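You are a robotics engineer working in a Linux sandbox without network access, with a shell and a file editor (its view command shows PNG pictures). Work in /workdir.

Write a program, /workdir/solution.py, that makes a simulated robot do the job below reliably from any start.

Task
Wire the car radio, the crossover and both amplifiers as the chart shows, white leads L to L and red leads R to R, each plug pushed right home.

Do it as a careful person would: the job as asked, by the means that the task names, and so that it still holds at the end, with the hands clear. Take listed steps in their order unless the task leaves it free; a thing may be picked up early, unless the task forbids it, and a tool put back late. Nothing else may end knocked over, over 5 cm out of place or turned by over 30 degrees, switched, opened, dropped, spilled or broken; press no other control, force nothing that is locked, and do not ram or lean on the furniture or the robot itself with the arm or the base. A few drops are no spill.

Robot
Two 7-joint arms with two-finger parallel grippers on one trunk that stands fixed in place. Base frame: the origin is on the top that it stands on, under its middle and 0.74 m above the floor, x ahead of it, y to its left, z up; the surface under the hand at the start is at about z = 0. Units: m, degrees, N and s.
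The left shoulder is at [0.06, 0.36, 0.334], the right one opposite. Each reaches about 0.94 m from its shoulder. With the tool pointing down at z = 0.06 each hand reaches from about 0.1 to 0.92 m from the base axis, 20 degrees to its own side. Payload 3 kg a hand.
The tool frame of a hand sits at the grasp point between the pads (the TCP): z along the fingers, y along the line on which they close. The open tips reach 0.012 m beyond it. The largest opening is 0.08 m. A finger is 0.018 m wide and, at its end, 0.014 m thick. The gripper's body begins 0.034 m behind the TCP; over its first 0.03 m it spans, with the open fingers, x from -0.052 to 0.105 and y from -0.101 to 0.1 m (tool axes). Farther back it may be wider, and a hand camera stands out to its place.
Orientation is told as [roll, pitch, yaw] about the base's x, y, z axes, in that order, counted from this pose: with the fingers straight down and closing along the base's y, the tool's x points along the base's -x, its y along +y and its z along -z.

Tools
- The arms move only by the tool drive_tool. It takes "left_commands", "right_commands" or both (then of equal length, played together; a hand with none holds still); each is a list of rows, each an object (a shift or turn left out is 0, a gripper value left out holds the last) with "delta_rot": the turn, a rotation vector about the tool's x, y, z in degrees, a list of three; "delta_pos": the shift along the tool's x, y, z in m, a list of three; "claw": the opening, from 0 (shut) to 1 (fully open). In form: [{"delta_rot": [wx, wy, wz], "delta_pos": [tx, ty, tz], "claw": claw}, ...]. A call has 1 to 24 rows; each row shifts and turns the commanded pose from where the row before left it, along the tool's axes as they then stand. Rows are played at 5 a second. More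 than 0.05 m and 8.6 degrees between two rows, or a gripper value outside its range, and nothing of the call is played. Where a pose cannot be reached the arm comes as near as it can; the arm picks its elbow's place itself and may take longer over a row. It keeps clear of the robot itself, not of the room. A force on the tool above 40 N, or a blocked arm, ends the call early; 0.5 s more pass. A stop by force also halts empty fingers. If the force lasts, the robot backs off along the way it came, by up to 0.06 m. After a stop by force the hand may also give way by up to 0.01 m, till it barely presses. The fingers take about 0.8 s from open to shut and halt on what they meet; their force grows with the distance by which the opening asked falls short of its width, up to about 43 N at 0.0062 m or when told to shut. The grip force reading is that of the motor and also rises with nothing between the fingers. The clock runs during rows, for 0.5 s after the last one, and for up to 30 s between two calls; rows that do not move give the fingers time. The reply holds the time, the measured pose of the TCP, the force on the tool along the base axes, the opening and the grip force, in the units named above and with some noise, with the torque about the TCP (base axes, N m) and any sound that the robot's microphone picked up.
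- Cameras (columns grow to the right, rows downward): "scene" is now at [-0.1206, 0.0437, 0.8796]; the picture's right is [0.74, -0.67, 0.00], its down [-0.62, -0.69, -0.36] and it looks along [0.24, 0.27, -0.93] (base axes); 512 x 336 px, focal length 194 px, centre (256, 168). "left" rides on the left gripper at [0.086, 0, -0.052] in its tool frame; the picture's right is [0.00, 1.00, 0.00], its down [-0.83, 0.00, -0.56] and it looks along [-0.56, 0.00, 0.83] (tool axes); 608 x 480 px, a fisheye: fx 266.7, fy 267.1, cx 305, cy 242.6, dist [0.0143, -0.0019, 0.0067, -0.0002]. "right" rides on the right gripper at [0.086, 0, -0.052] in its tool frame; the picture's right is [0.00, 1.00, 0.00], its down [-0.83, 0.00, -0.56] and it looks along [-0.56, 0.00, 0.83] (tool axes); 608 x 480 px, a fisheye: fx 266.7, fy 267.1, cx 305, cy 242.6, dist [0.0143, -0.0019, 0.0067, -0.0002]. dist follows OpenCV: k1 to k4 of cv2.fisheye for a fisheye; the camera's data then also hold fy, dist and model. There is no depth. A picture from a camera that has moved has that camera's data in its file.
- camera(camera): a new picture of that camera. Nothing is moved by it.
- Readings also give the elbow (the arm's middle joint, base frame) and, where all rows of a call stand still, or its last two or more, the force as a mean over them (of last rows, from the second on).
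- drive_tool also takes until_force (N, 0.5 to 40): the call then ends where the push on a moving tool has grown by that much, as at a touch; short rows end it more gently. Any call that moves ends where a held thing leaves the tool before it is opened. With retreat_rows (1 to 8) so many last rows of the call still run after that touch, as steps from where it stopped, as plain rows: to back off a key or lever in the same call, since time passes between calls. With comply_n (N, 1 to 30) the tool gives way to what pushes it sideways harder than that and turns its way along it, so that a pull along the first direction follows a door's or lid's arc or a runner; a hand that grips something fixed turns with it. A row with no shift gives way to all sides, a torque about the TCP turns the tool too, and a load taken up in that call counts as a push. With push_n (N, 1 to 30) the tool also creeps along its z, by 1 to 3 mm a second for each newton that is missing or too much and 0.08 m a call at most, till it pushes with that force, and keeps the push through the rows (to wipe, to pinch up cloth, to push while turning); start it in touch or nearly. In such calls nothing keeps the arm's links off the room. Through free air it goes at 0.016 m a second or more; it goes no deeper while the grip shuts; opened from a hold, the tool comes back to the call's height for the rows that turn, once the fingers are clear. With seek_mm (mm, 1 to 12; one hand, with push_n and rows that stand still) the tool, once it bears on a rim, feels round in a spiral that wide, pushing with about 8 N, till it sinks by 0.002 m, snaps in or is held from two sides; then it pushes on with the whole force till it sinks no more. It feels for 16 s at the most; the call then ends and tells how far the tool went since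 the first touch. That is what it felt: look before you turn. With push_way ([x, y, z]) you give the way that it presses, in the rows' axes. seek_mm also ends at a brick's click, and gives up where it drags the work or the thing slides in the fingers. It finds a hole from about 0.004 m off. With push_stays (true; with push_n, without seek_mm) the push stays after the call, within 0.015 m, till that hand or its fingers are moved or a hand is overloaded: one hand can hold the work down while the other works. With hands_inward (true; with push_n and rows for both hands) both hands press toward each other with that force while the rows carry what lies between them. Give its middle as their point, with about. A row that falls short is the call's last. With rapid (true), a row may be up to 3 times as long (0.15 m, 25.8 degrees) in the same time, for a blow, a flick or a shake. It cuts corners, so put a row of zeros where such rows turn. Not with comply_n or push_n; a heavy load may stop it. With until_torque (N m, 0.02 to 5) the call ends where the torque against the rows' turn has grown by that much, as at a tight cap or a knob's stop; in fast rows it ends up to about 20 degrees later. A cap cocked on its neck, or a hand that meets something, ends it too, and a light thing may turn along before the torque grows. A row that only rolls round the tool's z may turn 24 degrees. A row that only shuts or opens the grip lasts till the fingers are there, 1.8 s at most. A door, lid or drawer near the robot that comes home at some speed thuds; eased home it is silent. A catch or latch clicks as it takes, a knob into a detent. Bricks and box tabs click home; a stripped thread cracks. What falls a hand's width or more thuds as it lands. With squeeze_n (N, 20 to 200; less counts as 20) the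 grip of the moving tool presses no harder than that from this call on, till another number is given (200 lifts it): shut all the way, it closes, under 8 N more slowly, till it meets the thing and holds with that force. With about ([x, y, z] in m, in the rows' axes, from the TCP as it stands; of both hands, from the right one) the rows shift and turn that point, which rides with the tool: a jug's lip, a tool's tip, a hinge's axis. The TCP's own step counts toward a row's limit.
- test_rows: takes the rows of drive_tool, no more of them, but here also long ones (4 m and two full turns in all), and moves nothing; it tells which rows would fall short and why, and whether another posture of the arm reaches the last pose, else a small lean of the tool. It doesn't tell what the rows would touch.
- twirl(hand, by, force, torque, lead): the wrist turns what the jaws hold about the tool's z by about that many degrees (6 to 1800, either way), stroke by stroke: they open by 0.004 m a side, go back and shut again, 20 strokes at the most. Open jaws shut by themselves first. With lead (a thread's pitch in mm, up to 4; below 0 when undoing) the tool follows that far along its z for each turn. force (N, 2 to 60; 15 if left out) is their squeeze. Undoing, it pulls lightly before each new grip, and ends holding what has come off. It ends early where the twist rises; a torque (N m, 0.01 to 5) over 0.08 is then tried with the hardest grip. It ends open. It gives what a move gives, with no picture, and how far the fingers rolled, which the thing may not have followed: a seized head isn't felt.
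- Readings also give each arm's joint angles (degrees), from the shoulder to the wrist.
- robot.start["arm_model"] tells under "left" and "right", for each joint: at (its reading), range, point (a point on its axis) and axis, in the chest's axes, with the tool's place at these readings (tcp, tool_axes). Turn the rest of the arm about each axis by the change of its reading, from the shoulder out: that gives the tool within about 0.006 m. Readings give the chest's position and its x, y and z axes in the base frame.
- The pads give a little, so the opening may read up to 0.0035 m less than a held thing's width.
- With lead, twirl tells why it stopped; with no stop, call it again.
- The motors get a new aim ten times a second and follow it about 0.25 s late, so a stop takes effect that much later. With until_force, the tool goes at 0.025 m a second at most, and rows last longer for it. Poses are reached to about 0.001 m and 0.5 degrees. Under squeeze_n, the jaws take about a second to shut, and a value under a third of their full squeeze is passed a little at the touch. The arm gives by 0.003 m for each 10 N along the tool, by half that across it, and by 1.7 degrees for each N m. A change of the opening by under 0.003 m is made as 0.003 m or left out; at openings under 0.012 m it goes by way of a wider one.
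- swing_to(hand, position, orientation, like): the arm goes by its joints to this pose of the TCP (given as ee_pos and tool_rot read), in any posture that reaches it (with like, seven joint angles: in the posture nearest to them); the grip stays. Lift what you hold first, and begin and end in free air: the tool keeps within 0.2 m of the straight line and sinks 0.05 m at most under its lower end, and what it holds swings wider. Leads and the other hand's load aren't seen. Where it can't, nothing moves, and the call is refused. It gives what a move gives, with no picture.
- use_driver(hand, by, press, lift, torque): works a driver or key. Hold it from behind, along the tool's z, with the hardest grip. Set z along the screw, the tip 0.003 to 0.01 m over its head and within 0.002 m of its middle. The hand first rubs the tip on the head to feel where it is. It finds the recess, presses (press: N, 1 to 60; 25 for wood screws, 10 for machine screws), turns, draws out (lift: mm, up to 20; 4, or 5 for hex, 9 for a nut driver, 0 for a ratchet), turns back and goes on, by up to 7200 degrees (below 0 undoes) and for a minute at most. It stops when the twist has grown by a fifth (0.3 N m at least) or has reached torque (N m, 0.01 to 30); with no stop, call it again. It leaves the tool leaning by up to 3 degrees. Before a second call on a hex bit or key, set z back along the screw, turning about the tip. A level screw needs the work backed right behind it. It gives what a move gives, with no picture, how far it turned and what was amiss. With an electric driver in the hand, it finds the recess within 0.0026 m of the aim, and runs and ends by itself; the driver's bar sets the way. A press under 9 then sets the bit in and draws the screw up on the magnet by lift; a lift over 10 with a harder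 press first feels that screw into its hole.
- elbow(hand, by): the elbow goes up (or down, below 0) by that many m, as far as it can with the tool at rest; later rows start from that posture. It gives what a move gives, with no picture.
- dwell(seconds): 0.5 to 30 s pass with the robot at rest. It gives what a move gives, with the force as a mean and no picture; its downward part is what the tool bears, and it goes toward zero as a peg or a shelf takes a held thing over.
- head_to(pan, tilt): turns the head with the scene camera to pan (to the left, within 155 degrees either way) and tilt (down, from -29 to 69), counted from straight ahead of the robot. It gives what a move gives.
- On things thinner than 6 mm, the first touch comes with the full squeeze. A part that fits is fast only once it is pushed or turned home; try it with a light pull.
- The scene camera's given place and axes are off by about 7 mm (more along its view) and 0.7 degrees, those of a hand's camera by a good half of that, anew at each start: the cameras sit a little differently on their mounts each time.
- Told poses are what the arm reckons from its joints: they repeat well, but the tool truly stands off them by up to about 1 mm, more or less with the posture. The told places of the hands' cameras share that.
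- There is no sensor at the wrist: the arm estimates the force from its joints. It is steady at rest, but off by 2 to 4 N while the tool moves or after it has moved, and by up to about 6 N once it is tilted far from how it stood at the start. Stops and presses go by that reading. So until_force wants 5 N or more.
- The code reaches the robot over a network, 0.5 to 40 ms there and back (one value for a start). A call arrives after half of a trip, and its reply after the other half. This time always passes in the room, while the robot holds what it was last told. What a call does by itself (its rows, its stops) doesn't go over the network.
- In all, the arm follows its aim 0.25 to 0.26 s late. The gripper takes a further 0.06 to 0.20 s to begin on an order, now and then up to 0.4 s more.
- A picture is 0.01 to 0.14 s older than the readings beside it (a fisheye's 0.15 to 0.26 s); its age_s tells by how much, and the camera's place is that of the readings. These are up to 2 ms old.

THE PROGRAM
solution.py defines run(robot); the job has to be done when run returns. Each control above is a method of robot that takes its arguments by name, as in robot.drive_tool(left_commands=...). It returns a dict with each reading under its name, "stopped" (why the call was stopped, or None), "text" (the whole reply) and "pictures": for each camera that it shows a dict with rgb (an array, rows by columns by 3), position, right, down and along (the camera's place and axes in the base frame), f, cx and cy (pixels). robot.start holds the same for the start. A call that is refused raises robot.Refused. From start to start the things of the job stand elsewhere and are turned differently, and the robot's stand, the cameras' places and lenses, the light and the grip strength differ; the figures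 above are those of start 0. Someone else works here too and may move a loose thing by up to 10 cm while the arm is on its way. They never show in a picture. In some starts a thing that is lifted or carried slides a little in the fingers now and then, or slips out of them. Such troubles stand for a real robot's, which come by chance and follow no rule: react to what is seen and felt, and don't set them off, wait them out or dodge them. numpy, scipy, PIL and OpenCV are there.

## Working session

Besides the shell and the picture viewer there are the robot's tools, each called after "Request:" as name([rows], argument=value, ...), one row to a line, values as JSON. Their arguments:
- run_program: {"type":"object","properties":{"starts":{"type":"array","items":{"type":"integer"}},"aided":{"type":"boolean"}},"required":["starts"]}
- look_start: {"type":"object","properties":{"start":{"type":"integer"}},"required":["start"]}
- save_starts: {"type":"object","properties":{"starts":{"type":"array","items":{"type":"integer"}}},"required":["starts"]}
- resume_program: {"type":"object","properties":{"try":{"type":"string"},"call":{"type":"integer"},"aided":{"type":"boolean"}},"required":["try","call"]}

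Start 0 reads:
clock: 0.0
left_ee_pos: [0.3603, 0.4398, 0.3117]
left_tool_rot: [0.3, 0.0, 0.0]
left_force: [0.0, 0.0, 0.0]
left_wrist_torque: [0.0, 0.0, 0.0]
left_width: 0.0801
left_gripper_force: 0.0
left_joint angles: [-19.5, -43.4, 4.6, 160.4, 3.3, 62.9, -17.6]
left_elbow: [-0.0861, 0.301, 0.6199]
right_ee_pos: [0.5504, 0.0947, 0.2794]
right_tool_rot: [0.0, 0.0, 0.1]
right_force: [0.0, 0.0, 0.0]
right_wrist_torque: [0.0, 0.0, 0.0]
right_width: 0.0801
right_gripper_force: 0.0
right_joint angles: [2.7, 32.9, 49.6, 92.9, -26.8, 66.7, 58.4]
right_elbow: [0.274, -0.287, 0.5699]
chest position: [-0.0002, -0.0001, 0.3339]
chest axes: [[1.0, 0.0004, 0.0], [-0.0004, 1.0, 0.0], [0.0, 0.0, 1.0]]
head pan, tilt: [48.0, 68.8]
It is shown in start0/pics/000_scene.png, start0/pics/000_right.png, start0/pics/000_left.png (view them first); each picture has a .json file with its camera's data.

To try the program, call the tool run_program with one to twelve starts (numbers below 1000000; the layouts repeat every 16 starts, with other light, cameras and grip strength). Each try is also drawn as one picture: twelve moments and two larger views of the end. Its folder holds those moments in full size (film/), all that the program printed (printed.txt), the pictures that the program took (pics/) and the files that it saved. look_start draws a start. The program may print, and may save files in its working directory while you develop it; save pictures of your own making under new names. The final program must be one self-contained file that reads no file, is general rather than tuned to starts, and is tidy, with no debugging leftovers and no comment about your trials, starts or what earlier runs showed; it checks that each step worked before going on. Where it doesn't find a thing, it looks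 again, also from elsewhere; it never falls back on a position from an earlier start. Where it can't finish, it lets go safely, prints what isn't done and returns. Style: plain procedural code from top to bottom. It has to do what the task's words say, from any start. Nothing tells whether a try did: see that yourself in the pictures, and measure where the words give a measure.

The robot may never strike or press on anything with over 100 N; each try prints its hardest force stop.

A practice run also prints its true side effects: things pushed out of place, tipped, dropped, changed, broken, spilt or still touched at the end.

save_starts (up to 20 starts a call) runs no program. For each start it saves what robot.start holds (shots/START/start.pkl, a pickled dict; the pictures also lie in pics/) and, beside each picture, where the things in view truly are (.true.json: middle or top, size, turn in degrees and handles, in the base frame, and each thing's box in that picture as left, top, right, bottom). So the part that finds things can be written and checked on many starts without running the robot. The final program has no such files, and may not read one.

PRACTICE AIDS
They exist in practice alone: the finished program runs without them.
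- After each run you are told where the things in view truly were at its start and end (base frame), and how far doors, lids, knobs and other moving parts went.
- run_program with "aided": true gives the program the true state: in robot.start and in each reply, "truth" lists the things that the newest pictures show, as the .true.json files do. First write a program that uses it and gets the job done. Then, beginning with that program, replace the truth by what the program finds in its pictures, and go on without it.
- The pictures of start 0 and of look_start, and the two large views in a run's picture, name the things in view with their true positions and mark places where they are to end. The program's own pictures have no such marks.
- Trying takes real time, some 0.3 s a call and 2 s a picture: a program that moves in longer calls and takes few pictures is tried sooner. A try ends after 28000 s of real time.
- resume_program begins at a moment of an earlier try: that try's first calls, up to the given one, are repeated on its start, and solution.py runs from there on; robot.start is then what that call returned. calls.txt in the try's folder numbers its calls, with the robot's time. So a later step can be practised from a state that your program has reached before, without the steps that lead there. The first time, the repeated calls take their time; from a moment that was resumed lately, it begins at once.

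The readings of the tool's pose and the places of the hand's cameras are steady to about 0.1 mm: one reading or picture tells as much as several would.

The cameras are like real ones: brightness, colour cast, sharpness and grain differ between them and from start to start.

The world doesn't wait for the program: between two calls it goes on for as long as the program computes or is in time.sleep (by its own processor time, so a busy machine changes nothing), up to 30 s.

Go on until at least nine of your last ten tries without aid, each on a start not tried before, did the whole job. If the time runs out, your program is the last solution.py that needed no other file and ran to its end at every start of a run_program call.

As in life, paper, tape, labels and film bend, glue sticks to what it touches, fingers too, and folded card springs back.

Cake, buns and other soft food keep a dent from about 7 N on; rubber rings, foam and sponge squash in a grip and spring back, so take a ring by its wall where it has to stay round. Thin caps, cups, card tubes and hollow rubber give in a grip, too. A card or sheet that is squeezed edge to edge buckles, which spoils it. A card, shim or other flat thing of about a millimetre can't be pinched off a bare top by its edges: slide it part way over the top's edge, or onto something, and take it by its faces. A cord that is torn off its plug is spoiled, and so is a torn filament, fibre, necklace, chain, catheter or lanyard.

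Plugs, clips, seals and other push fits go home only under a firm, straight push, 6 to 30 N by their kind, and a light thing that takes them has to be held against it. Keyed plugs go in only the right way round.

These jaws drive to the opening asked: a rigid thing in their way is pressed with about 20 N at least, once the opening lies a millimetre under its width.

```bash
cd /workdir; ls -laR . | head -60; cat start0/pics/*.json; nproc; free -g; python3 -c "import cv2, numpy, scipy; print(cv2.__version__, numpy.__version__, scipy.__version__)"
```

```text
.:
total 16
drwxr-xr-x  4 agent agent 4096 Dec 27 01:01 .
drwxr-xr-x 22 root  root  4096 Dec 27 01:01 ..
drwxr-xr-x  2 agent agent 4096 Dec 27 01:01 pics
drwxr-xr-x  3 agent agent 4096 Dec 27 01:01 start0

./pics:
total 8
drwxr-xr-x 2 agent agent 4096 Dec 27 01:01 .
drwxr-xr-x 4 agent agent 4096 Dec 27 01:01 ..

./start0:
total 12
drwxr-xr-x 3 agent agent 4096 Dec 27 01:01 .
drwxr-xr-x 4 agent agent 4096 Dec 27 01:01 ..
drwxr-xr-x 2 agent agent 4096 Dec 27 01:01 pics

./start0/pics:
total 1080
drwxr-xr-x 2 agent agent   4096 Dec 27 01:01 .
drwxr-xr-x 3 agent agent   4096 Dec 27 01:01 ..
-rw-r--r-- 1 agent agent    273 Jan  1  1970 000_left.json
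-rw-r--r-- 1 agent agent 434732 Jan  1  1970 000_left.png
-rw-r--r-- 1 agent agent    272 Jan  1  1970 000_right.json
-rw-r--r-- 1 agent agent 367995 Jan  1  1970 000_right.png
-rw-r--r-- 1 agent agent    198 Jan  1  1970 000_scene.json
-rw-r--r-- 1 agent agent 277518 Jan  1  1970 000_scene.png
{"position": [0.2752, 0.4395, 0.3638], "right": [-0.0006, 1.0, 0.0043], "down": [0.8273, -0.0018, 0.5619], "along": [0.5619, 0.0039, -0.8273], "f": 266.7, "cx": 305.0, "cy": 242.6, "fy": 267.1, "dist": [0.0143, -0.0019, 0.0067, -0.0002], "model": "fisheye", "age_s": 0.175}{"position": [0.4642, 0.0944, 0.3305], "right": [-0.0027, 1.0, 0.0001], "down": [0.8267, 0.0021, 0.5626], "along": [0.5626, 0.0016, -0.8267], "f": 266.7, "cx": 305.0, "cy": 242.6, "fy": 267.1, "dist": [0.0143, -0.0019, 0.0067, -0.0002], "model": "fisheye", "age_s": 0.198}{"position": [-0.1206, 0.0437, 0.8796], "right": [0.7434, -0.6689, 0.0], "down": [-0.6234, -0.6929, -0.3624], "along": [0.2424, 0.2694, -0.932], "f": 194.4, "cx": 256.0, "cy": 168.0, "age_s": 0.042}2
               total        used        free      shared  buff/cache   available
Mem:               3           0           3           0           0           3
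Swap:              0           0           0
4.12.0 2.3.5 1.16.1
```

View /workdir/start0/pics/000_scene.png

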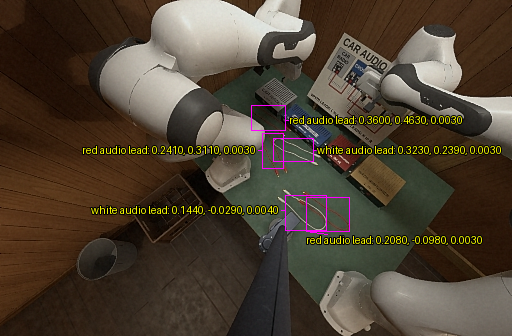

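View /workdir/start0/pics/000_right.png

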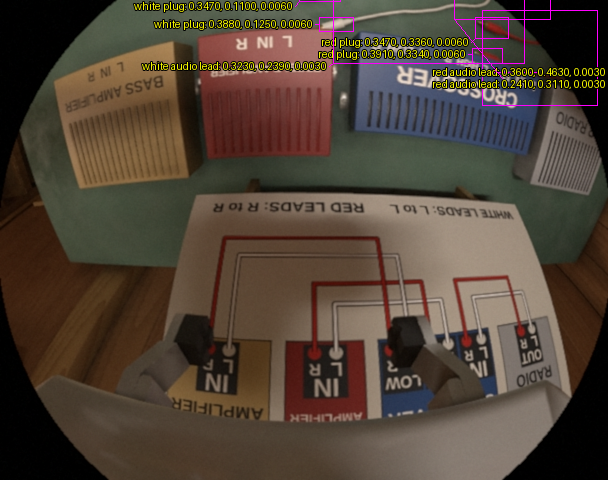

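View /workdir/start0/pics/000_left.png

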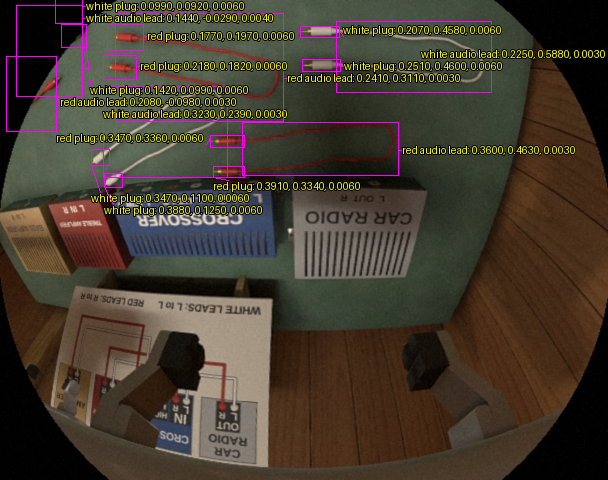

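Request:
save_starts(starts=[0,1,2,3,4,5,6,7,8,9,10,11,12,13,14,15])

```text
shots/0: start.pkl, pics/000_scene.true.json, pics/000_right.true.json, pics/000_left.true.json
shots/1: start.pkl, pics/000_scene.true.json, pics/000_right.true.json, pics/000_left.true.json
shots/2: start.pkl, pics/000_scene.true.json, pics/000_right.true.json, pics/000_left.true.json
shots/3: start.pkl, pics/000_scene.true.json, pics/000_right.true.json, pics/000_left.true.json
shots/4: start.pkl, pics/000_scene.true.json, pics/000_right.true.json, pics/000_left.true.json
shots/5: start.pkl, pics/000_scene.true.json, pics/000_right.true.json, pics/000_left.true.json
shots/6: start.pkl, pics/000_scene.true.json, pics/000_right.true.json, pics/000_left.true.json
shots/7: start.pkl, pics/000_scene.true.json, pics/000_right.true.json, pics/000_left.true.json
shots/8: start.pkl, pics/000_scene.true.json, pics/000_right.true.json, pics/000_left.true.json
shots/9: start.pkl, pics/000_scene.true.json, pics/000_right.true.json, pics/000_left.true.json
shots/10: start.pkl, pics/000_scene.true.json, pics/000_right.true.json, pics/000_left.true.json
shots/11: start.pkl, pics/000_scene.true.json, pics/000_right.true.json, pics/000_left.true.json
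shots/12: start.pkl, pics/000_scene.true.json, pics/000_right.true.json, pics/000_left.true.json
shots/13: start.pkl, pics/000_scene.true.json, pics/000_right.true.json, pics/000_left.true.json
shots/14: start.pkl, pics/000_scene.true.json, pics/000_right.true.json, pics/000_left.true.json
shots/15: start.pkl, pics/000_scene.true.json, pics/000_right.true.json, pics/000_left.true.json
```

Request:
look_start(start=1)

```text
clock: 0.0
left_ee_pos: [0.457, 0.3362, 0.3368]
left_tool_rot: [0.0, 0.0, 0.0]
left_force: [0.0, 0.0, 0.0]
left_wrist_torque: [0.0, 0.0, 0.0]
left_width: 0.08
left_gripper_force: 0.1
left_joint angles: [2.5, -26.5, 0.9, 144.9, 0.5, 61.7, 3.1]
left_elbow: [-0.008, 0.3621, 0.6541]
right_ee_pos: [0.5404, -0.1166, 0.3537]
right_tool_rot: [0.0, 0.0, 0.0]
right_force: [0.0, 0.0, 0.0]
right_wrist_torque: [0.0, 0.0, 0.0]
right_width: 0.08
right_gripper_force: 0.1
right_joint angles: [21.1, -2.5, 5.7, 118.2, 0.3, 64.3, 26.7]
right_elbow: [0.1212, -0.328, 0.653]
chest position: [-0.0001, 0.0001, 0.3339]
chest axes: [[1.0, 0.0004, 0.0], [-0.0004, 1.0, 0.0], [0.0, 0.0, 1.0]]
head pan, tilt: [11.0, 64.4]
pictures: runs/002_start1/pics/000_scene.png, runs/002_start1/pics/000_right.png, runs/002_start1/pics/000_left.png
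```

```bash
cd /workdir; ls shots/0 shots/0/pics; cat shots/0/pics/000_scene.true.json; echo; cat shots/0/pics/000_left.true.json; echo; python3 -c "
import pickle
d=pickle.load(open('shots/0/start.pkl','rb'))
for k,v in d.items():
    if k=='pictures':
        for c,p in v.items(): print(c,{a:(b if a!='rgb' else b.shape) for a,b in p.items()})
    else: print(k,':',v)
"
```

```text
shots/0:
pics
start.pkl

shots/0/pics:
000_left.json
000_left.png
000_left.true.json
000_right.json
000_right.png
000_right.true.json
000_scene.json
000_scene.png
000_scene.true.json
{"time_s": 0.0, "things": [{"name": "white audio lead", "centre": [0.225, 0.588, 0.003], "corners": [[0.207, 0.681, 0.002], [0.206, 0.479, 0.006], [0.25, 0.481, 0.006], [0.238, 0.68, 0.002]], "top_z": 0.006}, {"name": "white plug", "centre": [0.207, 0.458, 0.006], "size": [0.012, 0.012, 0.046], "yaw": -9.0, "tilt": 90, "foot_top_z": [0.0, 0.012]}, {"name": "white plug", "centre": [0.251, 0.46, 0.006], "size": [0.012, 0.012, 0.046], "yaw": -10.0, "tilt": 90, "foot_top_z": [0.0, 0.012]}, {"name": "red audio lead", "centre": [0.36, 0.463, 0.003], "corners": [[0.329, 0.552, 0.002], [0.348, 0.357, 0.006], [0.392, 0.355, 0.006], [0.37, 0.554, 0.002]], "top_z": 0.006, "box": [251, 105, 285, 130]}, {"name": "red plug", "centre": [0.347, 0.336, 0.006], "size": [0.012, 0.012, 0.046], "yaw": -176.0, "tilt": 90, "foot_top_z": [0.0, 0.012]}, {"name": "red plug", "centre": [0.391, 0.334, 0.006], "size": [0.012, 0.012, 0.046], "yaw": -7.0, "tilt": 90, "foot_top_z": [0.0, 0.012]}, {"name": "white audio lead", "centre": [0.323, 0.239, 0.003], "corners": [[0.278, 0.322, 0.002], [0.34, 0.13, 0.006], [0.381, 0.145, 0.006], [0.308, 0.331, 0.002]], "top_z": 0.006, "box": [273, 138, 313, 161]}, {"name": "white plug", "centre": [0.347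, 0.11, 0.006], "size": [0.012, 0.012, 0.046], "yaw": 8.0, "tilt": 90, "foot_top_z": [0.0, 0.012]}, {"name": "white plug", "centre": [0.388, 0.125, 0.006], "size": [0.012, 0.012, 0.046], "yaw": 8.0, "tilt": 90, "foot_top_z": [0.0, 0.012]}, {"name": "red audio lead", "centre": [0.241, 0.311, 0.003], "corners": [[0.184, 0.217, 0.006], [0.225, 0.202, 0.006], [0.29, 0.391, 0.002], [0.255, 0.405, 0.002]], "top_z": 0.006, "box": [262, 133, 283, 168]}, {"name": "red plug", "centre": [0.177, 0.197, 0.006], "size": [0.012, 0.012, 0.046], "yaw": 172.0, "tilt": 90, "foot_top_z": [0.0, 0.012]}, {"name": "red plug", "centre": [0.218, 0.182, 0.006], "size": [0.012, 0.012, 0.046], "yaw": -32.0, "tilt": 90, "foot_top_z": [0.0, 0.012]}, {"name": "white audio lead", "centre": [0.144, -0.029, 0.004], "corners": [[0.102, 0.072, 0.006], [0.132, -0.114, 0.003], [0.182, -0.103, 0.006], [0.146, 0.079, 0.006]], "top_z": 0.007, "box": [285, 195, 326, 230]}, {"name": "white plug", "centre": [0.099, 0.092, 0.006], "size": [0.012, 0.012, 0.046], "yaw": -124.0, "tilt": 90, "foot_top_z": [0.0, 0.012]}, {"name": "white plug", "centre": [0.142, 0.099, 0.006], "size": [0.012, 0.012, 0.046], "yaw": 2.0, "tilt": 90, "foot_top_z": [0.0, 0.012]}, {"name": "red audio lead", "centre": [0.208, -0.098, 0.003], "corners": [[0.164, 0.003, 0.006], [0.215, -0.191, 0.002], [0.239, -0.186, 0.002], [0.207, 0.012, 0.006]], "top_z": 0.006, "box": [306, 197, 349, 231]}]}
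{"time_s": 0.0, "things": [{"name": "white audio lead", "centre": [0.225, 0.588, 0.003], "corners": [[0.207, 0.681, 0.002], [0.206, 0.479, 0.006], [0.25, 0.481, 0.006], [0.238, 0.68, 0.002]], "top_z": 0.006, "box": [336, 21, 491, 92]}, {"name": "white plug", "centre": [0.207, 0.458, 0.006], "size": [0.012, 0.012, 0.046], "yaw": -9.0, "tilt": 90, "foot_top_z": [0.0, 0.012], "box": [300, 26, 339, 37]}, {"name": "white plug", "centre": [0.251, 0.46, 0.006], "size": [0.012, 0.012, 0.046], "yaw": -10.0, "tilt": 90, "foot_top_z": [0.0, 0.012], "box": [302, 59, 340, 71]}, {"name": "red audio lead", "centre": [0.36, 0.463, 0.003], "corners": [[0.329, 0.552, 0.002], [0.348, 0.357, 0.006], [0.392, 0.355, 0.006], [0.37, 0.554, 0.002]], "top_z": 0.006, "box": [242, 122, 398, 175]}, {"name": "red plug", "centre": [0.347, 0.336, 0.006], "size": [0.012, 0.012, 0.046], "yaw": -176.0, "tilt": 90, "foot_top_z": [0.0, 0.012], "box": [210, 135, 244, 147]}, {"name": "red plug", "centre": [0.391, 0.334, 0.006], "size": [0.012, 0.012, 0.046], "yaw": -7.0, "tilt": 90, "foot_top_z": [0.0, 0.012], "box": [213, 166, 244, 177]}, {"name": "white audio lead", "centre": [0.323, 0.239, 0.003], "corners": [[0.278, 0.322, 0.002], [0.34, 0.13, 0.006], [0.381, 0.145, 0.006], [0.308, 0.331, 0.002]], "top_z": 0.006, "box": [103, 86, 227, 177]}, {"name": "white plug", "centre": [0.347, 0.11, 0.006], "size": [0.012, 0.012, 0.046], "yaw": 8.0, "tilt": 90, "foot_top_z": [0.0, 0.012], "box": [91, 149, 109, 165]}, {"name": "white plug", "centre": [0.388, 0.125, 0.006], "size": [0.012, 0.012, 0.046], "yaw": 8.0, "tilt": 90, "foot_top_z": [0.0, 0.012], "box": [104, 173, 122, 187]}, {"name": "red audio lead", "centre": [0.241, 0.311, 0.003], "corners": [[0.184, 0.217, 0.006], [0.225, 0.202, 0.006], [0.29, 0.391, 0.002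], [0.255, 0.405, 0.002]], "top_z": 0.006, "box": [115, 13, 283, 121]}, {"name": "red plug", "centre": [0.177, 0.197, 0.006], "size": [0.012, 0.012, 0.046], "yaw": 172.0, "tilt": 90, "foot_top_z": [0.0, 0.012], "box": [107, 24, 143, 50]}, {"name": "red plug", "centre": [0.218, 0.182, 0.006], "size": [0.012, 0.012, 0.046], "yaw": -32.0, "tilt": 90, "foot_top_z": [0.0, 0.012], "box": [103, 55, 136, 79]}, {"name": "white audio lead", "centre": [0.144, -0.029, 0.004], "corners": [[0.102, 0.072, 0.006], [0.132, -0.114, 0.003], [0.182, -0.103, 0.006], [0.146, 0.079, 0.006]], "top_z": 0.007, "box": [16, 5, 82, 96]}, {"name": "white plug", "centre": [0.099, 0.092, 0.006], "size": [0.012, 0.012, 0.046], "yaw": -124.0, "tilt": 90, "foot_top_z": [0.0, 0.012], "box": [55, -1, 82, 23]}, {"name": "white plug", "centre": [0.142, 0.099, 0.006], "size": [0.012, 0.012, 0.046], "yaw": 2.0, "tilt": 90, "foot_top_z": [0.0, 0.012], "box": [61, 24, 86, 47]}, {"name": "red audio lead", "centre": [0.208, -0.098, 0.003], "corners": [[0.164, 0.003, 0.006], [0.215, -0.191, 0.002], [0.239, -0.186, 0.002], [0.207, 0.012, 0.006]], "top_z": 0.006, "box": [6, 56, 56, 131]}]}
stopped : None
text : clock: 0.0
left_ee_pos: [0.3603, 0.4398, 0.3117]
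left_tool_rot: [0.3, 0.0, 0.0]
left_force: [0.0, 0.0, 0.0]
left_wrist_torque: [0.0, 0.0, 0.0]
left_width: 0.0801
left_gripper_force: 0.0
left_joint angles: [-19.5, -43.4, 4.6, 160.4, 3.3, 62.9, -17.6]
left_elbow: [-0.0861, 0.301, 0.6199]
right_ee_pos: [0.5504, 0.0947, 0.2794]
right_tool_rot: [0.0, 0.0, 0.1]
right_force: [0.0, 0.0, 0.0]
right_wrist_torque: [0.0, 0.0, 0.0]
right_width: 0.0801
right_gripper_force: 0.0
right_joint angles: [2.7, 32.9, 49.6, 92.9, -26.8, 66.7, 58.4]
right_elbow: [0.274, -0.287, 0.5699]
chest position: [-0.0002, -0.0001, 0.3339]
chest axes: [[1.0, 0.0004, 0.0], [-0.0004, 1.0, 0.0], [0.0, 0.0, 1.0]]
head pan, tilt: [48.0, 68.8]
clock : 0.0
left_ee_pos : [0.3603, 0.4398, 0.3117]
left_tool_rot : [0.3, 0.0, 0.0]
left_force : [0.0, 0.0, 0.0]
left_wrist_torque : [0.0, 0.0, 0.0]
left_width : 0.0801
left_gripper_force : 0.0
left_joint angles : [-19.5, -43.4, 4.6, 160.4, 3.3, 62.9, -17.6]
left_elbow : [-0.0861, 0.301, 0.6199]
right_ee_pos : [0.5504, 0.0947, 0.2794]
right_tool_rot : [0.0, 0.0, 0.1]
right_force : [0.0, 0.0, 0.0]
right_wrist_torque : [0.0, 0.0, 0.0]
right_width : 0.0801
right_gripper_force : 0.0
right_joint angles : [2.7, 32.9, 49.6, 92.9, -26.8, 66.7, 58.4]
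right_elbow : [0.274, -0.287, 0.5699]
chest position : [-0.0002, -0.0001, 0.3339]
chest axes : [[1.0, 0.0004, 0.0], [-0.0004, 1.0, 0.0], [0.0, 0.0, 1.0]]
head pan, tilt : [48.0, 68.8]
scene {'position': array([-0.1206,  0.0437,  0.8796]), 'right': array([ 0.7434, -0.6689,  0.    ]), 'down': array([-0.6234, -0.6929, -0.3624]), 'along': array([ 0.2424,  0.2694, -0.932 ]), 'f': 194.4, 'cx': 256.0, 'cy': 168.0, 'age_s': 0.042, 'rgb': (336, 512, 3)}
right {'position': array([0.4642, 0.0944, 0.3305]), 'right': array([-2.7e-03,  1.0e+00,  1.0e-04]), 'down': array([0.8267, 0.0021, 0.5626]), 'along': array([ 0.5626,  0.0016, -0.8267]), 'f': 266.7, 'cx': 305.0, 'cy': 242.6, 'fy': 267.1, 'dist': array([ 0.0143, -0.0019,  0.0067, -0.0002]), 'model': 'fisheye', 'age_s': 0.198, 'rgb': (480, 608, 3)}
left {'position': array([0.2752, 0.4395, 0.3638]), 'right': array([-6.0e-04,  1.0e+00,  4.3e-03]), 'down': array([ 0.8273, -0.0018,  0.5619]), 'along': array([ 0.5619,  0.0039, -0.8273]), 'f': 266.7, 'cx': 305.0, 'cy': 242.6, 'fy': 267.1, 'dist': array([ 0.0143, -0.0019,  0.0067, -0.0002]), 'model': 'fisheye', 'age_s': 0.175, 'rgb': (480, 608, 3)}
arm_model : {'left': {'at': [-19.47, -43.42, 4.63, 160.44, 3.28, 62.9, -17.62], 'range': [[-164.0, 164.0], [-99.0, 99.0], [-164.0, 164.0], [6.0, 174.0], [-164.0, 164.0], [-33.0, 179.0], [-209.0, 119.0]], 'point': [[0.06, 0.36, 0.0], [0.06, 0.36, 0.0], [-0.1448, 0.2876, 0.2296], [-0.0862, 0.3012, 0.2861], [0.2767, 0.4119, 0.1847], [0.2767, 0.4119, 0.1847], [0.3605, 0.439, 0.0777]], 'axis': [[0.0, 0.0, -1.0], [-0.3334, 0.9428, 0.0], [0.648, 0.2292, -0.7263], [-0.2771, 0.9592, 0.0554], [-0.8481, -0.2713, 0.455], [-0.3025, 0.9531, 0.0044], [0.0008, -0.0044, 1.0]], 'slides': [False, False, False, False, False, False, False], 'tcp': [0.3604, 0.4395, -0.0223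], 'tool_axes': [[-1.0, 0.0002, 0.0008], [0.0002, 1.0, 0.0044], [-0.0008, 0.0044, -1.0]]}, 'right': {'at': [2.7, 32.92, 49.58, 92.91, -26.78, 66.75, 58.45], 'range': [[-164.0, 164.0], [-99.0, 99.0], [-164.0, 164.0], [6.0, 174.0], [-164.0, 164.0], [-33.0, 179.0], [-209.0, 119.0]], 'point': [[0.06, -0.36, 0.0], [0.06, -0.36, 0.0], [0.2315, -0.3519, 0.2653], [0.2734, -0.2871, 0.2362], [0.5045, 0.0193, 0.1524], [0.5045, 0.0193, 0.1524], [0.5505, 0.0944, 0.0454]], 'axis': [[0.0, 0.0, 1.0], [-0.0471, 0.9989, 0.0], [0.5429, 0.0256, 0.8394], [-0.6689, 0.6176, 0.4137], [0.4797, 0.7837, -0.3945], [-0.853, 0.5219, -0.0002], [0.0003, 0.0001, -1.0]], 'slides': [False, False, False, False, False, False, False], 'tcp': [0.5505, 0.0944, -0.0546], 'tool_axes': [[-1.0, -0.0016, -0.0003], [-0.0016, 1.0, 0.0001], [0.0003, 0.0001, -1.0]]}}
```

```bash
cd /workdir; mkdir -p dev tmp; cat > dev/mont.py <<'E'
import sys,cv2,numpy as np
def mont(files,out,cols,scale=1.0):
    ims=[cv2.imread(f) for f in files]
    ims=[cv2.resize(i,None,fx=scale,fy=scale,interpolation=cv2.INTER_AREA if scale<1 else cv2.INTER_CUBIC) for i in ims]
    h=max(i.shape[0] for i in ims); w=max(i.shape[1] for i in ims)
    rows=(len(ims)+cols-1)//cols
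    M=np.zeros((rows*h,cols*w,3),np.uint8)
    for k,i in enumerate(ims):
        M[k//cols*h:k//cols*h+i.shape[0],k%cols*w:k%cols*w+i.shape[1]]=i
    cv2.imwrite(out,M)
if __name__=='__main__':
    mont(sys.argv[4:],sys.argv[1],int(sys.argv[2]),float(sys.argv[3]))
E
python3 dev/mont.py tmp/a.png 3 1 $(for i in 0 1 2 3 4 5 6 7 8; do echo shots/$i/pics/000_scene.png; done); python3 dev/mont.py tmp/b.png 3 1 $(for i in 9 10 11 12 13 14 15; do echo shots/$i/pics/000_scene.png; done)
```

```text
(no output)
```

View /workdir/tmp/a.png

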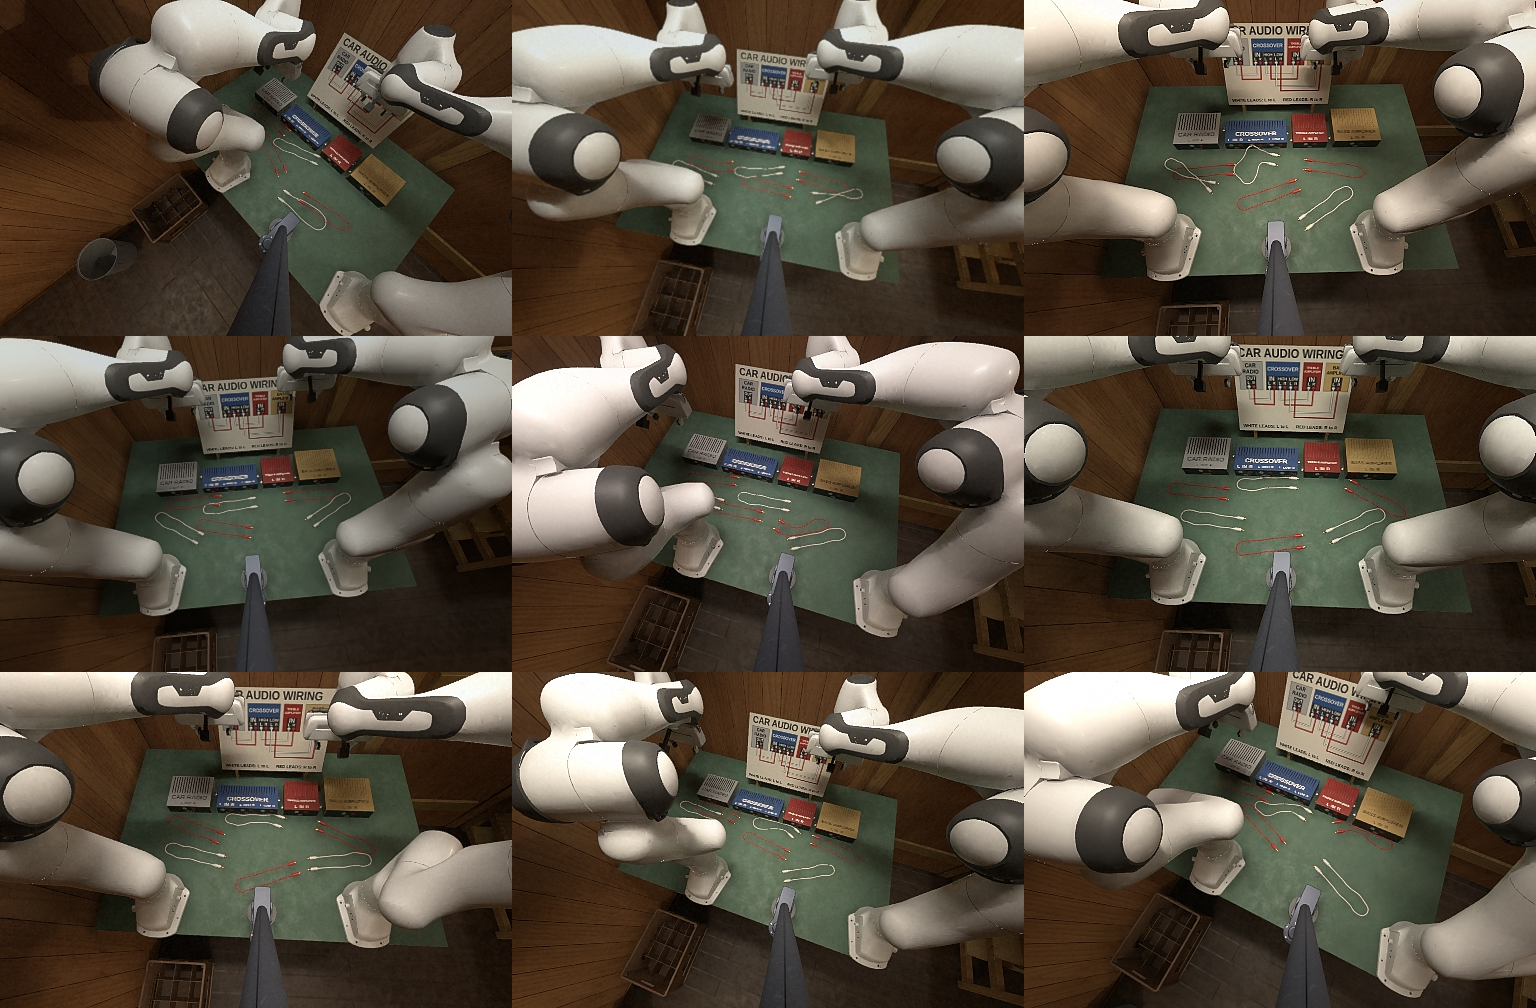

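View /workdir/tmp/b.png

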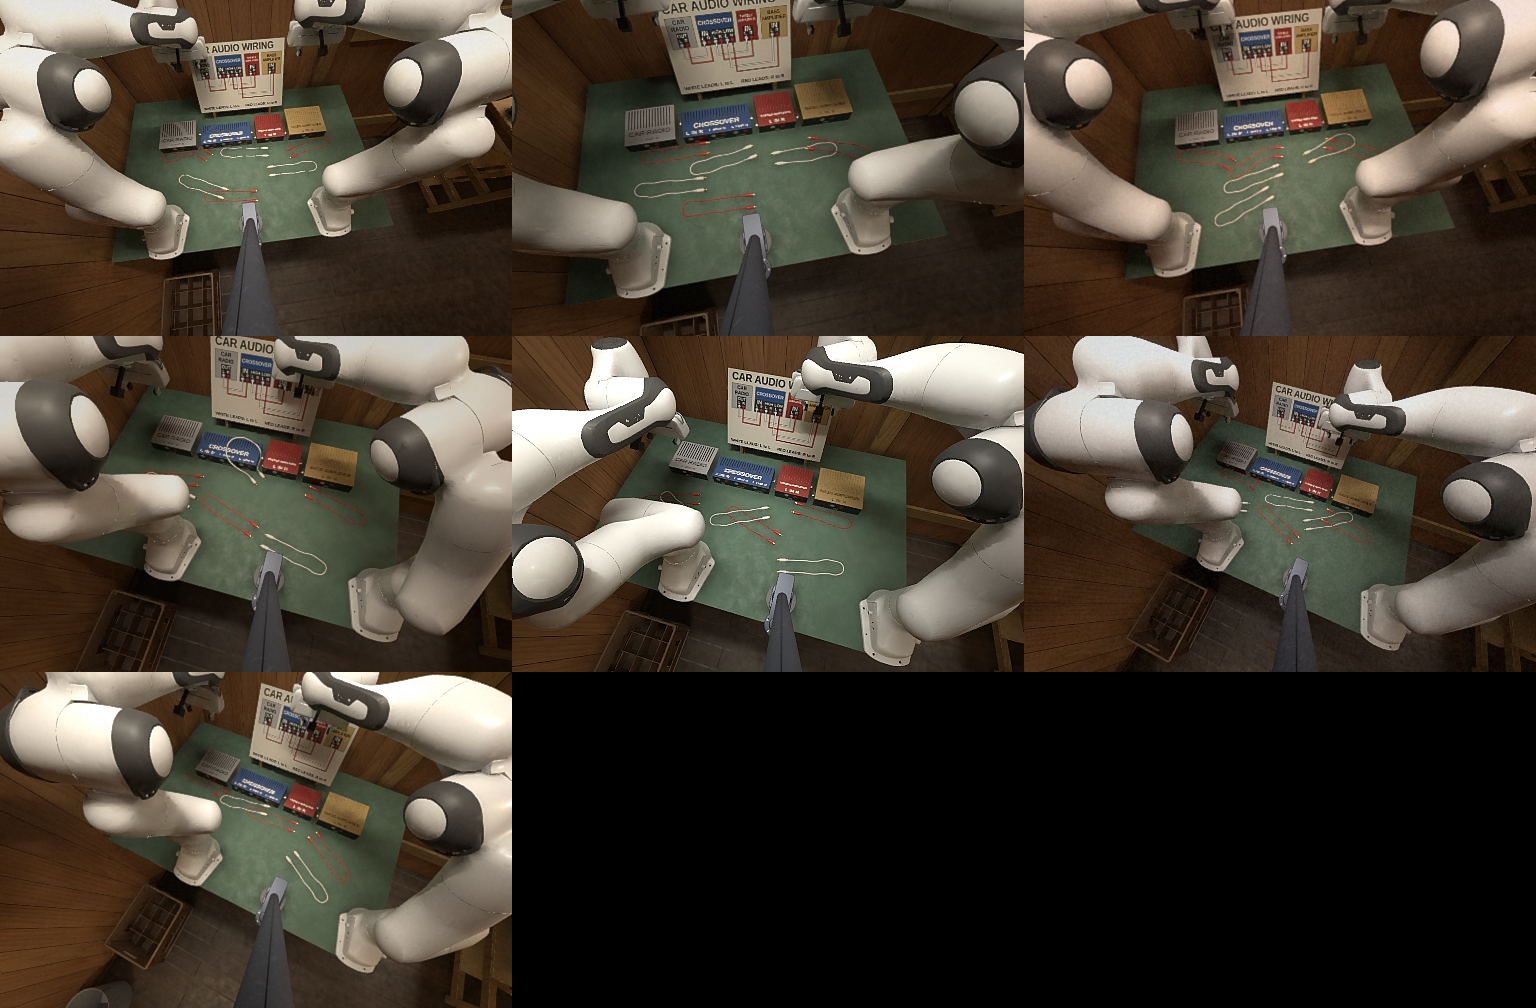

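```bash
cd /workdir; python3 - <<'E'
import json,pickle
for s in range(16):
    d=pickle.load(open(f'shots/{s}/start.pkl','rb'))
    print(s,d['left_ee_pos'],d['left_tool_rot'],d['right_ee_pos'],d['right_tool_rot'],d['head pan, tilt'],d['chest position'], d['pictures']['left']['f'],d['pictures']['scene']['f'])
names=set()
for s in range(16):
    for c in ['scene','left','right']:
        for t in json.load(open(f'shots/{s}/pics/000_{c}.true.json'))['things']: names.add(t['name'])
print(names)
E
python3 dev/mont.py tmp/c.png 3 0.85 $(for i in 1 2 3 4 5 6; do echo shots/$i/pics/000_left.png; done)
```

```text
0 [0.3603, 0.4398, 0.3117] [0.3, 0.0, 0.0] [0.5504, 0.0947, 0.2794] [0.0, 0.0, 0.1] [48.0, 68.8] [-0.0002, -0.0001, 0.3339] 266.7 194.4
1 [0.457, 0.3362, 0.3368] [0.0, 0.0, 0.0] [0.5404, -0.1166, 0.3537] [0.0, 0.0, 0.0] [11.0, 64.4] [-0.0001, 0.0001, 0.3339] 266.7 198.9
2 [0.4961, 0.1878, 0.3553] [0.0, 0.0, 0.0] [0.5708, -0.1904, 0.277] [0.0, 0.0, -0.1] [-0.6, 64.8] [-0.0001, -0.0001, 0.3341] 266.7 243.4
3 [0.5536, 0.2136, 0.3336] [0.0, 0.1, 0.0] [0.5982, -0.2366, 0.3307] [0.0, 0.0, 0.0] [-4.9, 64.5] [-0.0, 0.0, 0.334] 266.7 215.0
4 [0.351, 0.5067, 0.3478] [0.0, 0.0, 0.1] [0.5574, 0.0511, 0.3024] [0.0, 0.0, 0.0] [15.6, 64.5] [0.0, 0.0001, 0.334] 266.7 214.6
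5 [0.5257, 0.2284, 0.3432] [0.0, 0.0, 0.0] [0.5513, -0.2518, 0.3341] [0.1, -0.1, -0.1] [1.8, 66.2] [-0.0001, -0.0001, 0.334] 266.7 251.6
6 [0.5095, 0.1713, 0.3294] [0.0, 0.0, 0.0] [0.4752, -0.2019, 0.3142] [0.0, 0.1, 0.0] [3.0, 66.3] [-0.0, -0.0001, 0.3341] 266.7 237.8
7 [0.4189, 0.5552, 0.3405] [-0.1, 0.2, 0.2] [0.5263, -0.0097, 0.3259] [0.0, 0.0, 0.0] [18.7, 65.1] [0.0001, -0.0, 0.334] 266.7 199.1
8 [0.3565, 0.4383, 0.3304] [0.0, 0.0, 0.0] [0.6335, 0.0287, 0.3295] [0.0, 0.0, 0.1] [25.8, 67.8] [-0.0001, 0.0001, 0.334] 266.7 238.5
9 [0.641, 0.1961, 0.2942] [0.0, 0.0, 0.0] [0.5793, -0.3102, 0.3597] [-0.1, 0.0, 0.0] [-7.6, 67.3] [0.0001, -0.0002, 0.334] 266.7 192.1
10 [0.5897, 0.2199, 0.3642] [0.0, 0.0, 0.0] [0.4875, -0.2888, 0.3629] [0.0, 0.0, 0.0] [-10.6, 67.4] [0.0, -0.0001, 0.3339] 266.7 263.7
11 [0.6438, 0.1254, 0.3347] [0.0, 0.0, 0.0] [0.585, -0.3547, 0.3057] [0.0, 0.0, 0.0] [-8.5, 67.6] [-0.0, 0.0001, 0.334] 266.7 226.9
12 [0.4188, 0.5167, 0.3192] [0.0, 0.0, 0.1] [0.6026, 0.0448, 0.2611] [-0.1, 0.0, 0.1] [14.7, 66.9] [0.0001, -0.0001, 0.334] 266.7 243.5
13 [0.3325, 0.4793, 0.3238] [0.0, 0.0, 0.2] [0.5808, 0.0217, 0.3317] [0.0, 0.0, 0.0] [15.4, 61.7] [-0.0001, -0.0001, 0.3341] 266.7 237.8
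14 [0.4339, 0.5207, 0.3192] [0.0, 0.0, 0.1] [0.5563, 0.0262, 0.277] [0.0, 0.0, 0.1] [22.6, 63.4] [0.0, 0.0001, 0.334] 266.7 197.9
15 [0.4384, 0.509, 0.3565] [0.1, -0.1, -0.1] [0.5585, 0.11, 0.3512] [0.0, 0.3, 0.0] [25.6, 67.9] [-0.0001, -0.0, 0.3339] 266.7 210.0
{'white audio lead', 'white plug', 'red plug', 'red audio lead'}
```

View /workdir/tmp/c.png

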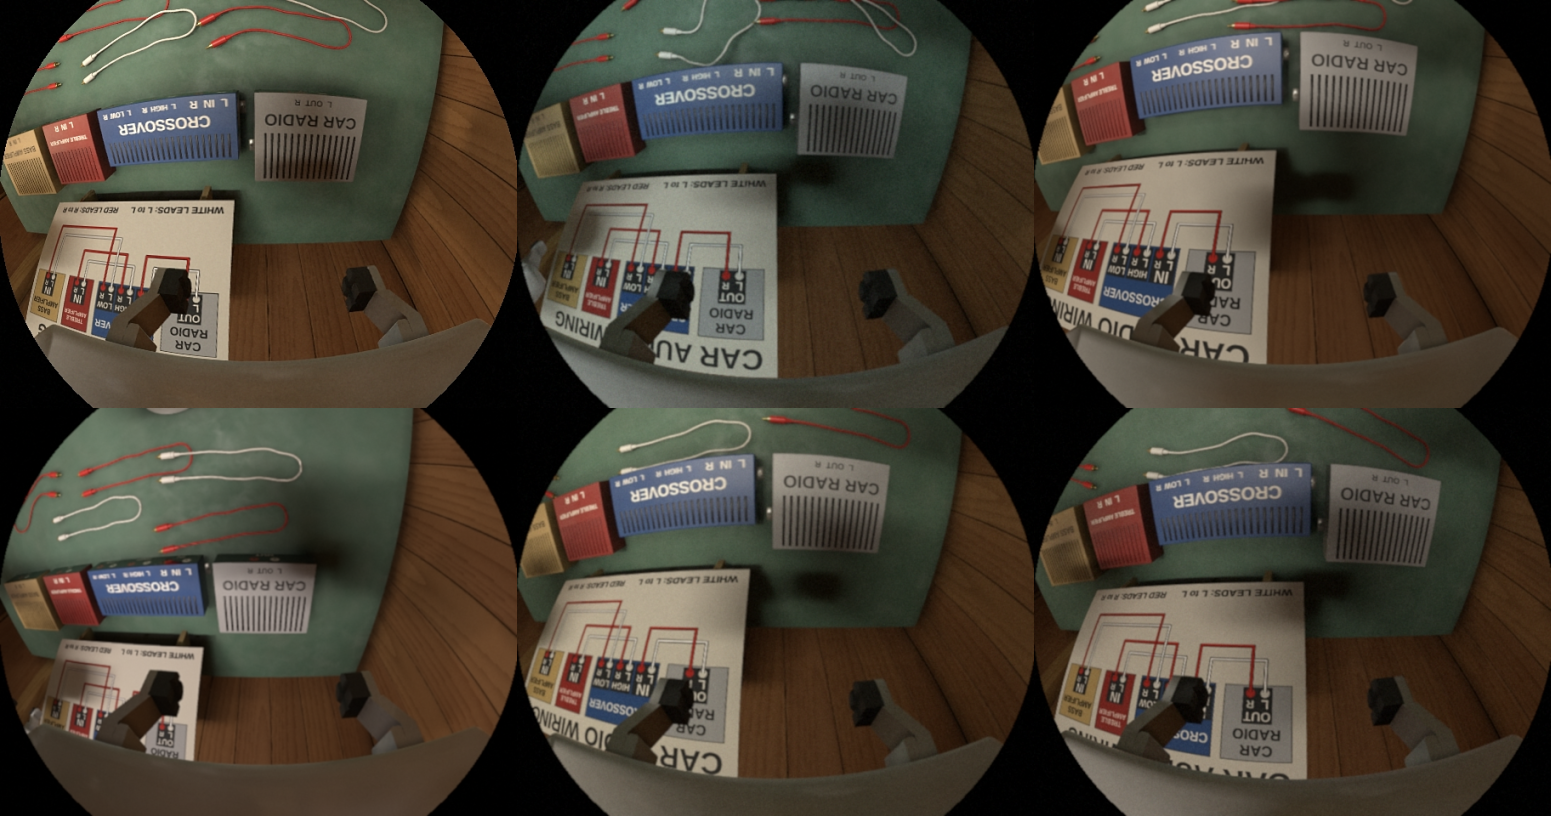

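```bash
cd /workdir; cat > dev/geo.py <<'E'
import numpy as np, cv2, json, pickle
def project(p,P):
    P=np.asarray(P,float); d=P-np.asarray(p['position'])
    x=d@np.asarray(p['right']); y=d@np.asarray(p['down']); z=d@np.asarray(p['along'])
    if p.get('model')=='fisheye':
        r=np.hypot(x,y)+1e-12; th=np.arctan2(r,z); k=p['dist']; t2=th*th
        td=th*(1+t2*(k[0]+t2*(k[1]+t2*(k[2]+t2*k[3]))))
        return np.stack([p['cx']+p['f']*td*x/r,p['cy']+p['fy']*td*y/r],-1)
    z=np.where(z>1e-6,z,1e-6)
    return np.stack([p['cx']+p['f']*x/z,p['cy']+p['f']*y/z],-1)
def ray(p,uv):
    uv=np.asarray(uv,float)
    x=(uv[...,0]-p['cx'])/p['f']; y=(uv[...,1]-p['cy'])/p.get('fy',p['f'])
    if p.get('model')=='fisheye':
        td=np.hypot(x,y)+1e-12; th=td.copy(); k=p['dist']
        for _ in range(8):
            t2=th*th; th=td/(1+t2*(k[0]+t2*(k[1]+t2*(k[2]+t2*k[3]))))
        x,y,z=np.sin(th)*x/td,np.sin(th)*y/td,np.cos(th)
    else: z=np.ones_like(x)
    d=x[...,None]*np.asarray(p['right'])+y[...,None]*np.asarray(p['down'])+z[...,None]*np.asarray(p['along'])
    return d/np.linalg.norm(d,axis=-1,keepdims=True)
def hit(p,uv,z):
    d=ray(p,uv); c=np.asarray(p['position']); return c+d*((z-c[2])/d[...,2])[...,None]
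def ortho(p,z,x0,x1,y0,y1,res):
    xs=np.arange(x1,x0,-res); ys=np.arange(y1,y0,-res)
    X,Y=np.meshgrid(xs,ys,indexing='ij')
    uv=project(p,np.stack([X,Y,np.full_like(X,z)],-1)).astype(np.float32)
    return cv2.remap(p['rgb'],uv[...,0],uv[...,1],cv2.INTER_CUBIC)
def load(png):
    p=json.load(open(png[:-4]+'.json')); p['rgb']=cv2.imread(png)[...,::-1].copy()
    for k in ('position','right','down','along'): p[k]=np.array(p[k])
    return p
def save(f,rgb): cv2.imwrite(f,np.ascontiguousarray(rgb[...,::-1]))
E
cat > dev/base.py <<'E'
import numpy as np, cv2, pickle
from scipy.spatial.transform import Rotation as Rot
R0=np.diag([-1.,1.,-1.])
def rmat(rpy): return Rot.from_euler('xyz',rpy,degrees=True).as_matrix()@R0
def pose(r,h): return np.array(r[h+'_ee_pos'],float), rmat(r[h+'_tool_rot'])
S={}
def rows_to(p0,Ra,p1,Rb,step=0.045,turn=8.0,n=None):
    w=Rot.from_matrix(Ra.T@Rb).as_rotvec()
    if n is None: n=max(1,int(np.ceil(max(np.linalg.norm(p1-p0)/step,np.degrees(np.linalg.norm(w))/turn))))
    rows=[];R=Ra
    for i in range(n):
        rows.append({'delta_pos':(R.T@(p1-p0)/n).tolist(),'delta_rot':np.degrees(w/n).tolist()})
        R=R@Rot.from_rotvec(w/n).as_matrix()
    return rows
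def move(robot,h,p,rpy,claw=None,step=0.045,turn=8.0,**kw):
    p0,Ra=pose(S['r'],h)
    Rb=rmat(rpy) if np.ndim(rpy)==1 else rpy
    rows=rows_to(p0,Ra,np.array(p,float),Rb,step,turn)
    if claw is not None: rows[0]['claw']=claw
    for i in range(0,len(rows),24):
        S['r']=robot.drive_tool(**{h+'_commands':rows[i:i+24]},**kw)
        if S['r']['stopped']: break
    r=S['r']
    print(h,'->',np.round(p,4),'got',r[h+'_ee_pos'],r[h+'_tool_rot'],'F',r[h+'_force'],'w',r[h+'_width'],'q',r[h+'_joint angles'],'stop',r['stopped'],'t',r['clock'],list(r.get('pictures',{})))
    return r
E
python3 - <<'E'
import sys; sys.path.insert(0,'dev')
from geo import *
d=pickle.load(open('shots/2/start.pkl','rb'))
ims=[ortho(d['pictures'][c],0.05,0.0,0.8,-0.6,0.7,0.002) for c in ('scene','left','right')]
for im in ims:
    for x in np.arange(0,0.8,0.1): im[min(399,int((0.8-x)/0.002)),::4]=255
    for y in np.arange(-0.5,0.7,0.1): im[::4,int((0.7-y)/0.002)]=255
save('tmp/a.png',np.vstack([np.hstack(ims[1:]),np.hstack([ims[0],ims[0]*0])]))
E
```

```text
(no output)
```

View /workdir/tmp/a.png

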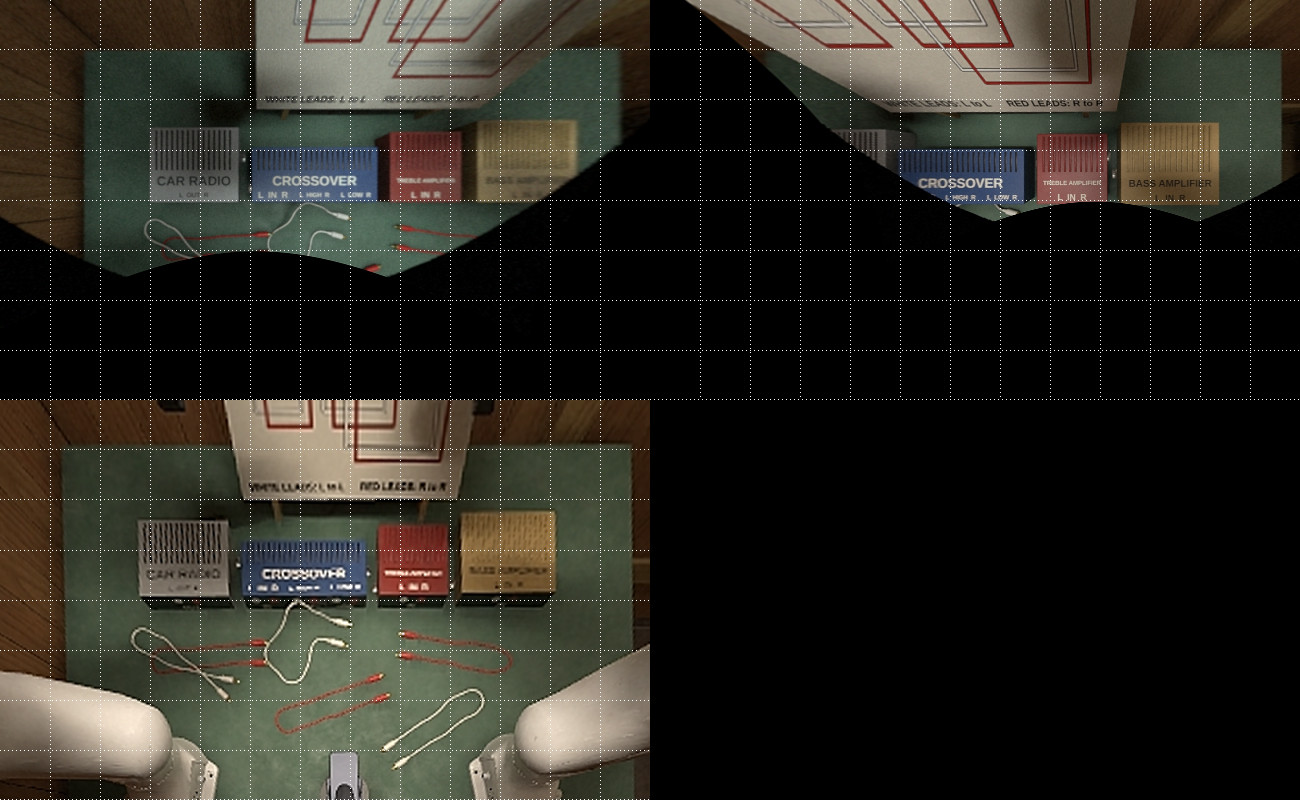

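```bash
cd /workdir; cat > dev/e1.py <<'E'
def run(robot):
    S['r']=robot.start
    print(robot.start.get('truth'))
    move(robot,'right',[0.42,-0.3,0.3],[0,0,0])
    move(robot,'left',[0.40,0.2,0.3],[0,0,0])
    r=move(robot,'left',[0.33,0.1,0.25],[0,20,0])
    print(r['text'])
    robot.camera(camera='left')
    move(robot,'left',[0.36,0.08,0.12],[0,0,0])
    r=robot.camera(camera='left'); print(r['text'])
    move(robot,'left',[0.35,0.08,0.05],[0,0,0])
    robot.camera(camera='left')
    move(robot,'left',[0.35,0.16,0.05],[0,0,0])
    robot.camera(camera='left')
    move(robot,'left',[0.35,0.31,0.05],[0,0,0])
    robot.camera(camera='left')
    move(robot,'left',[0.35,0.31,0.25],[0,0,0])
    move(robot,'right',[0.36,-0.22,0.12],[0,0,0])
    robot.camera(camera='right')
    move(robot,'right',[0.35,-0.25,0.05],[0,0,0])
    robot.camera(camera='right')
    move(robot,'right',[0.35,-0.13,0.05],[0,0,0])
    robot.camera(camera='right')
    move(robot,'right',[0.35,-0.13,0.25],[0,30,0])
    robot.camera(camera='right')
    robot.camera(camera='scene')
E
cat dev/base.py dev/e1.py > solution.py
```

```text
(no output)
```

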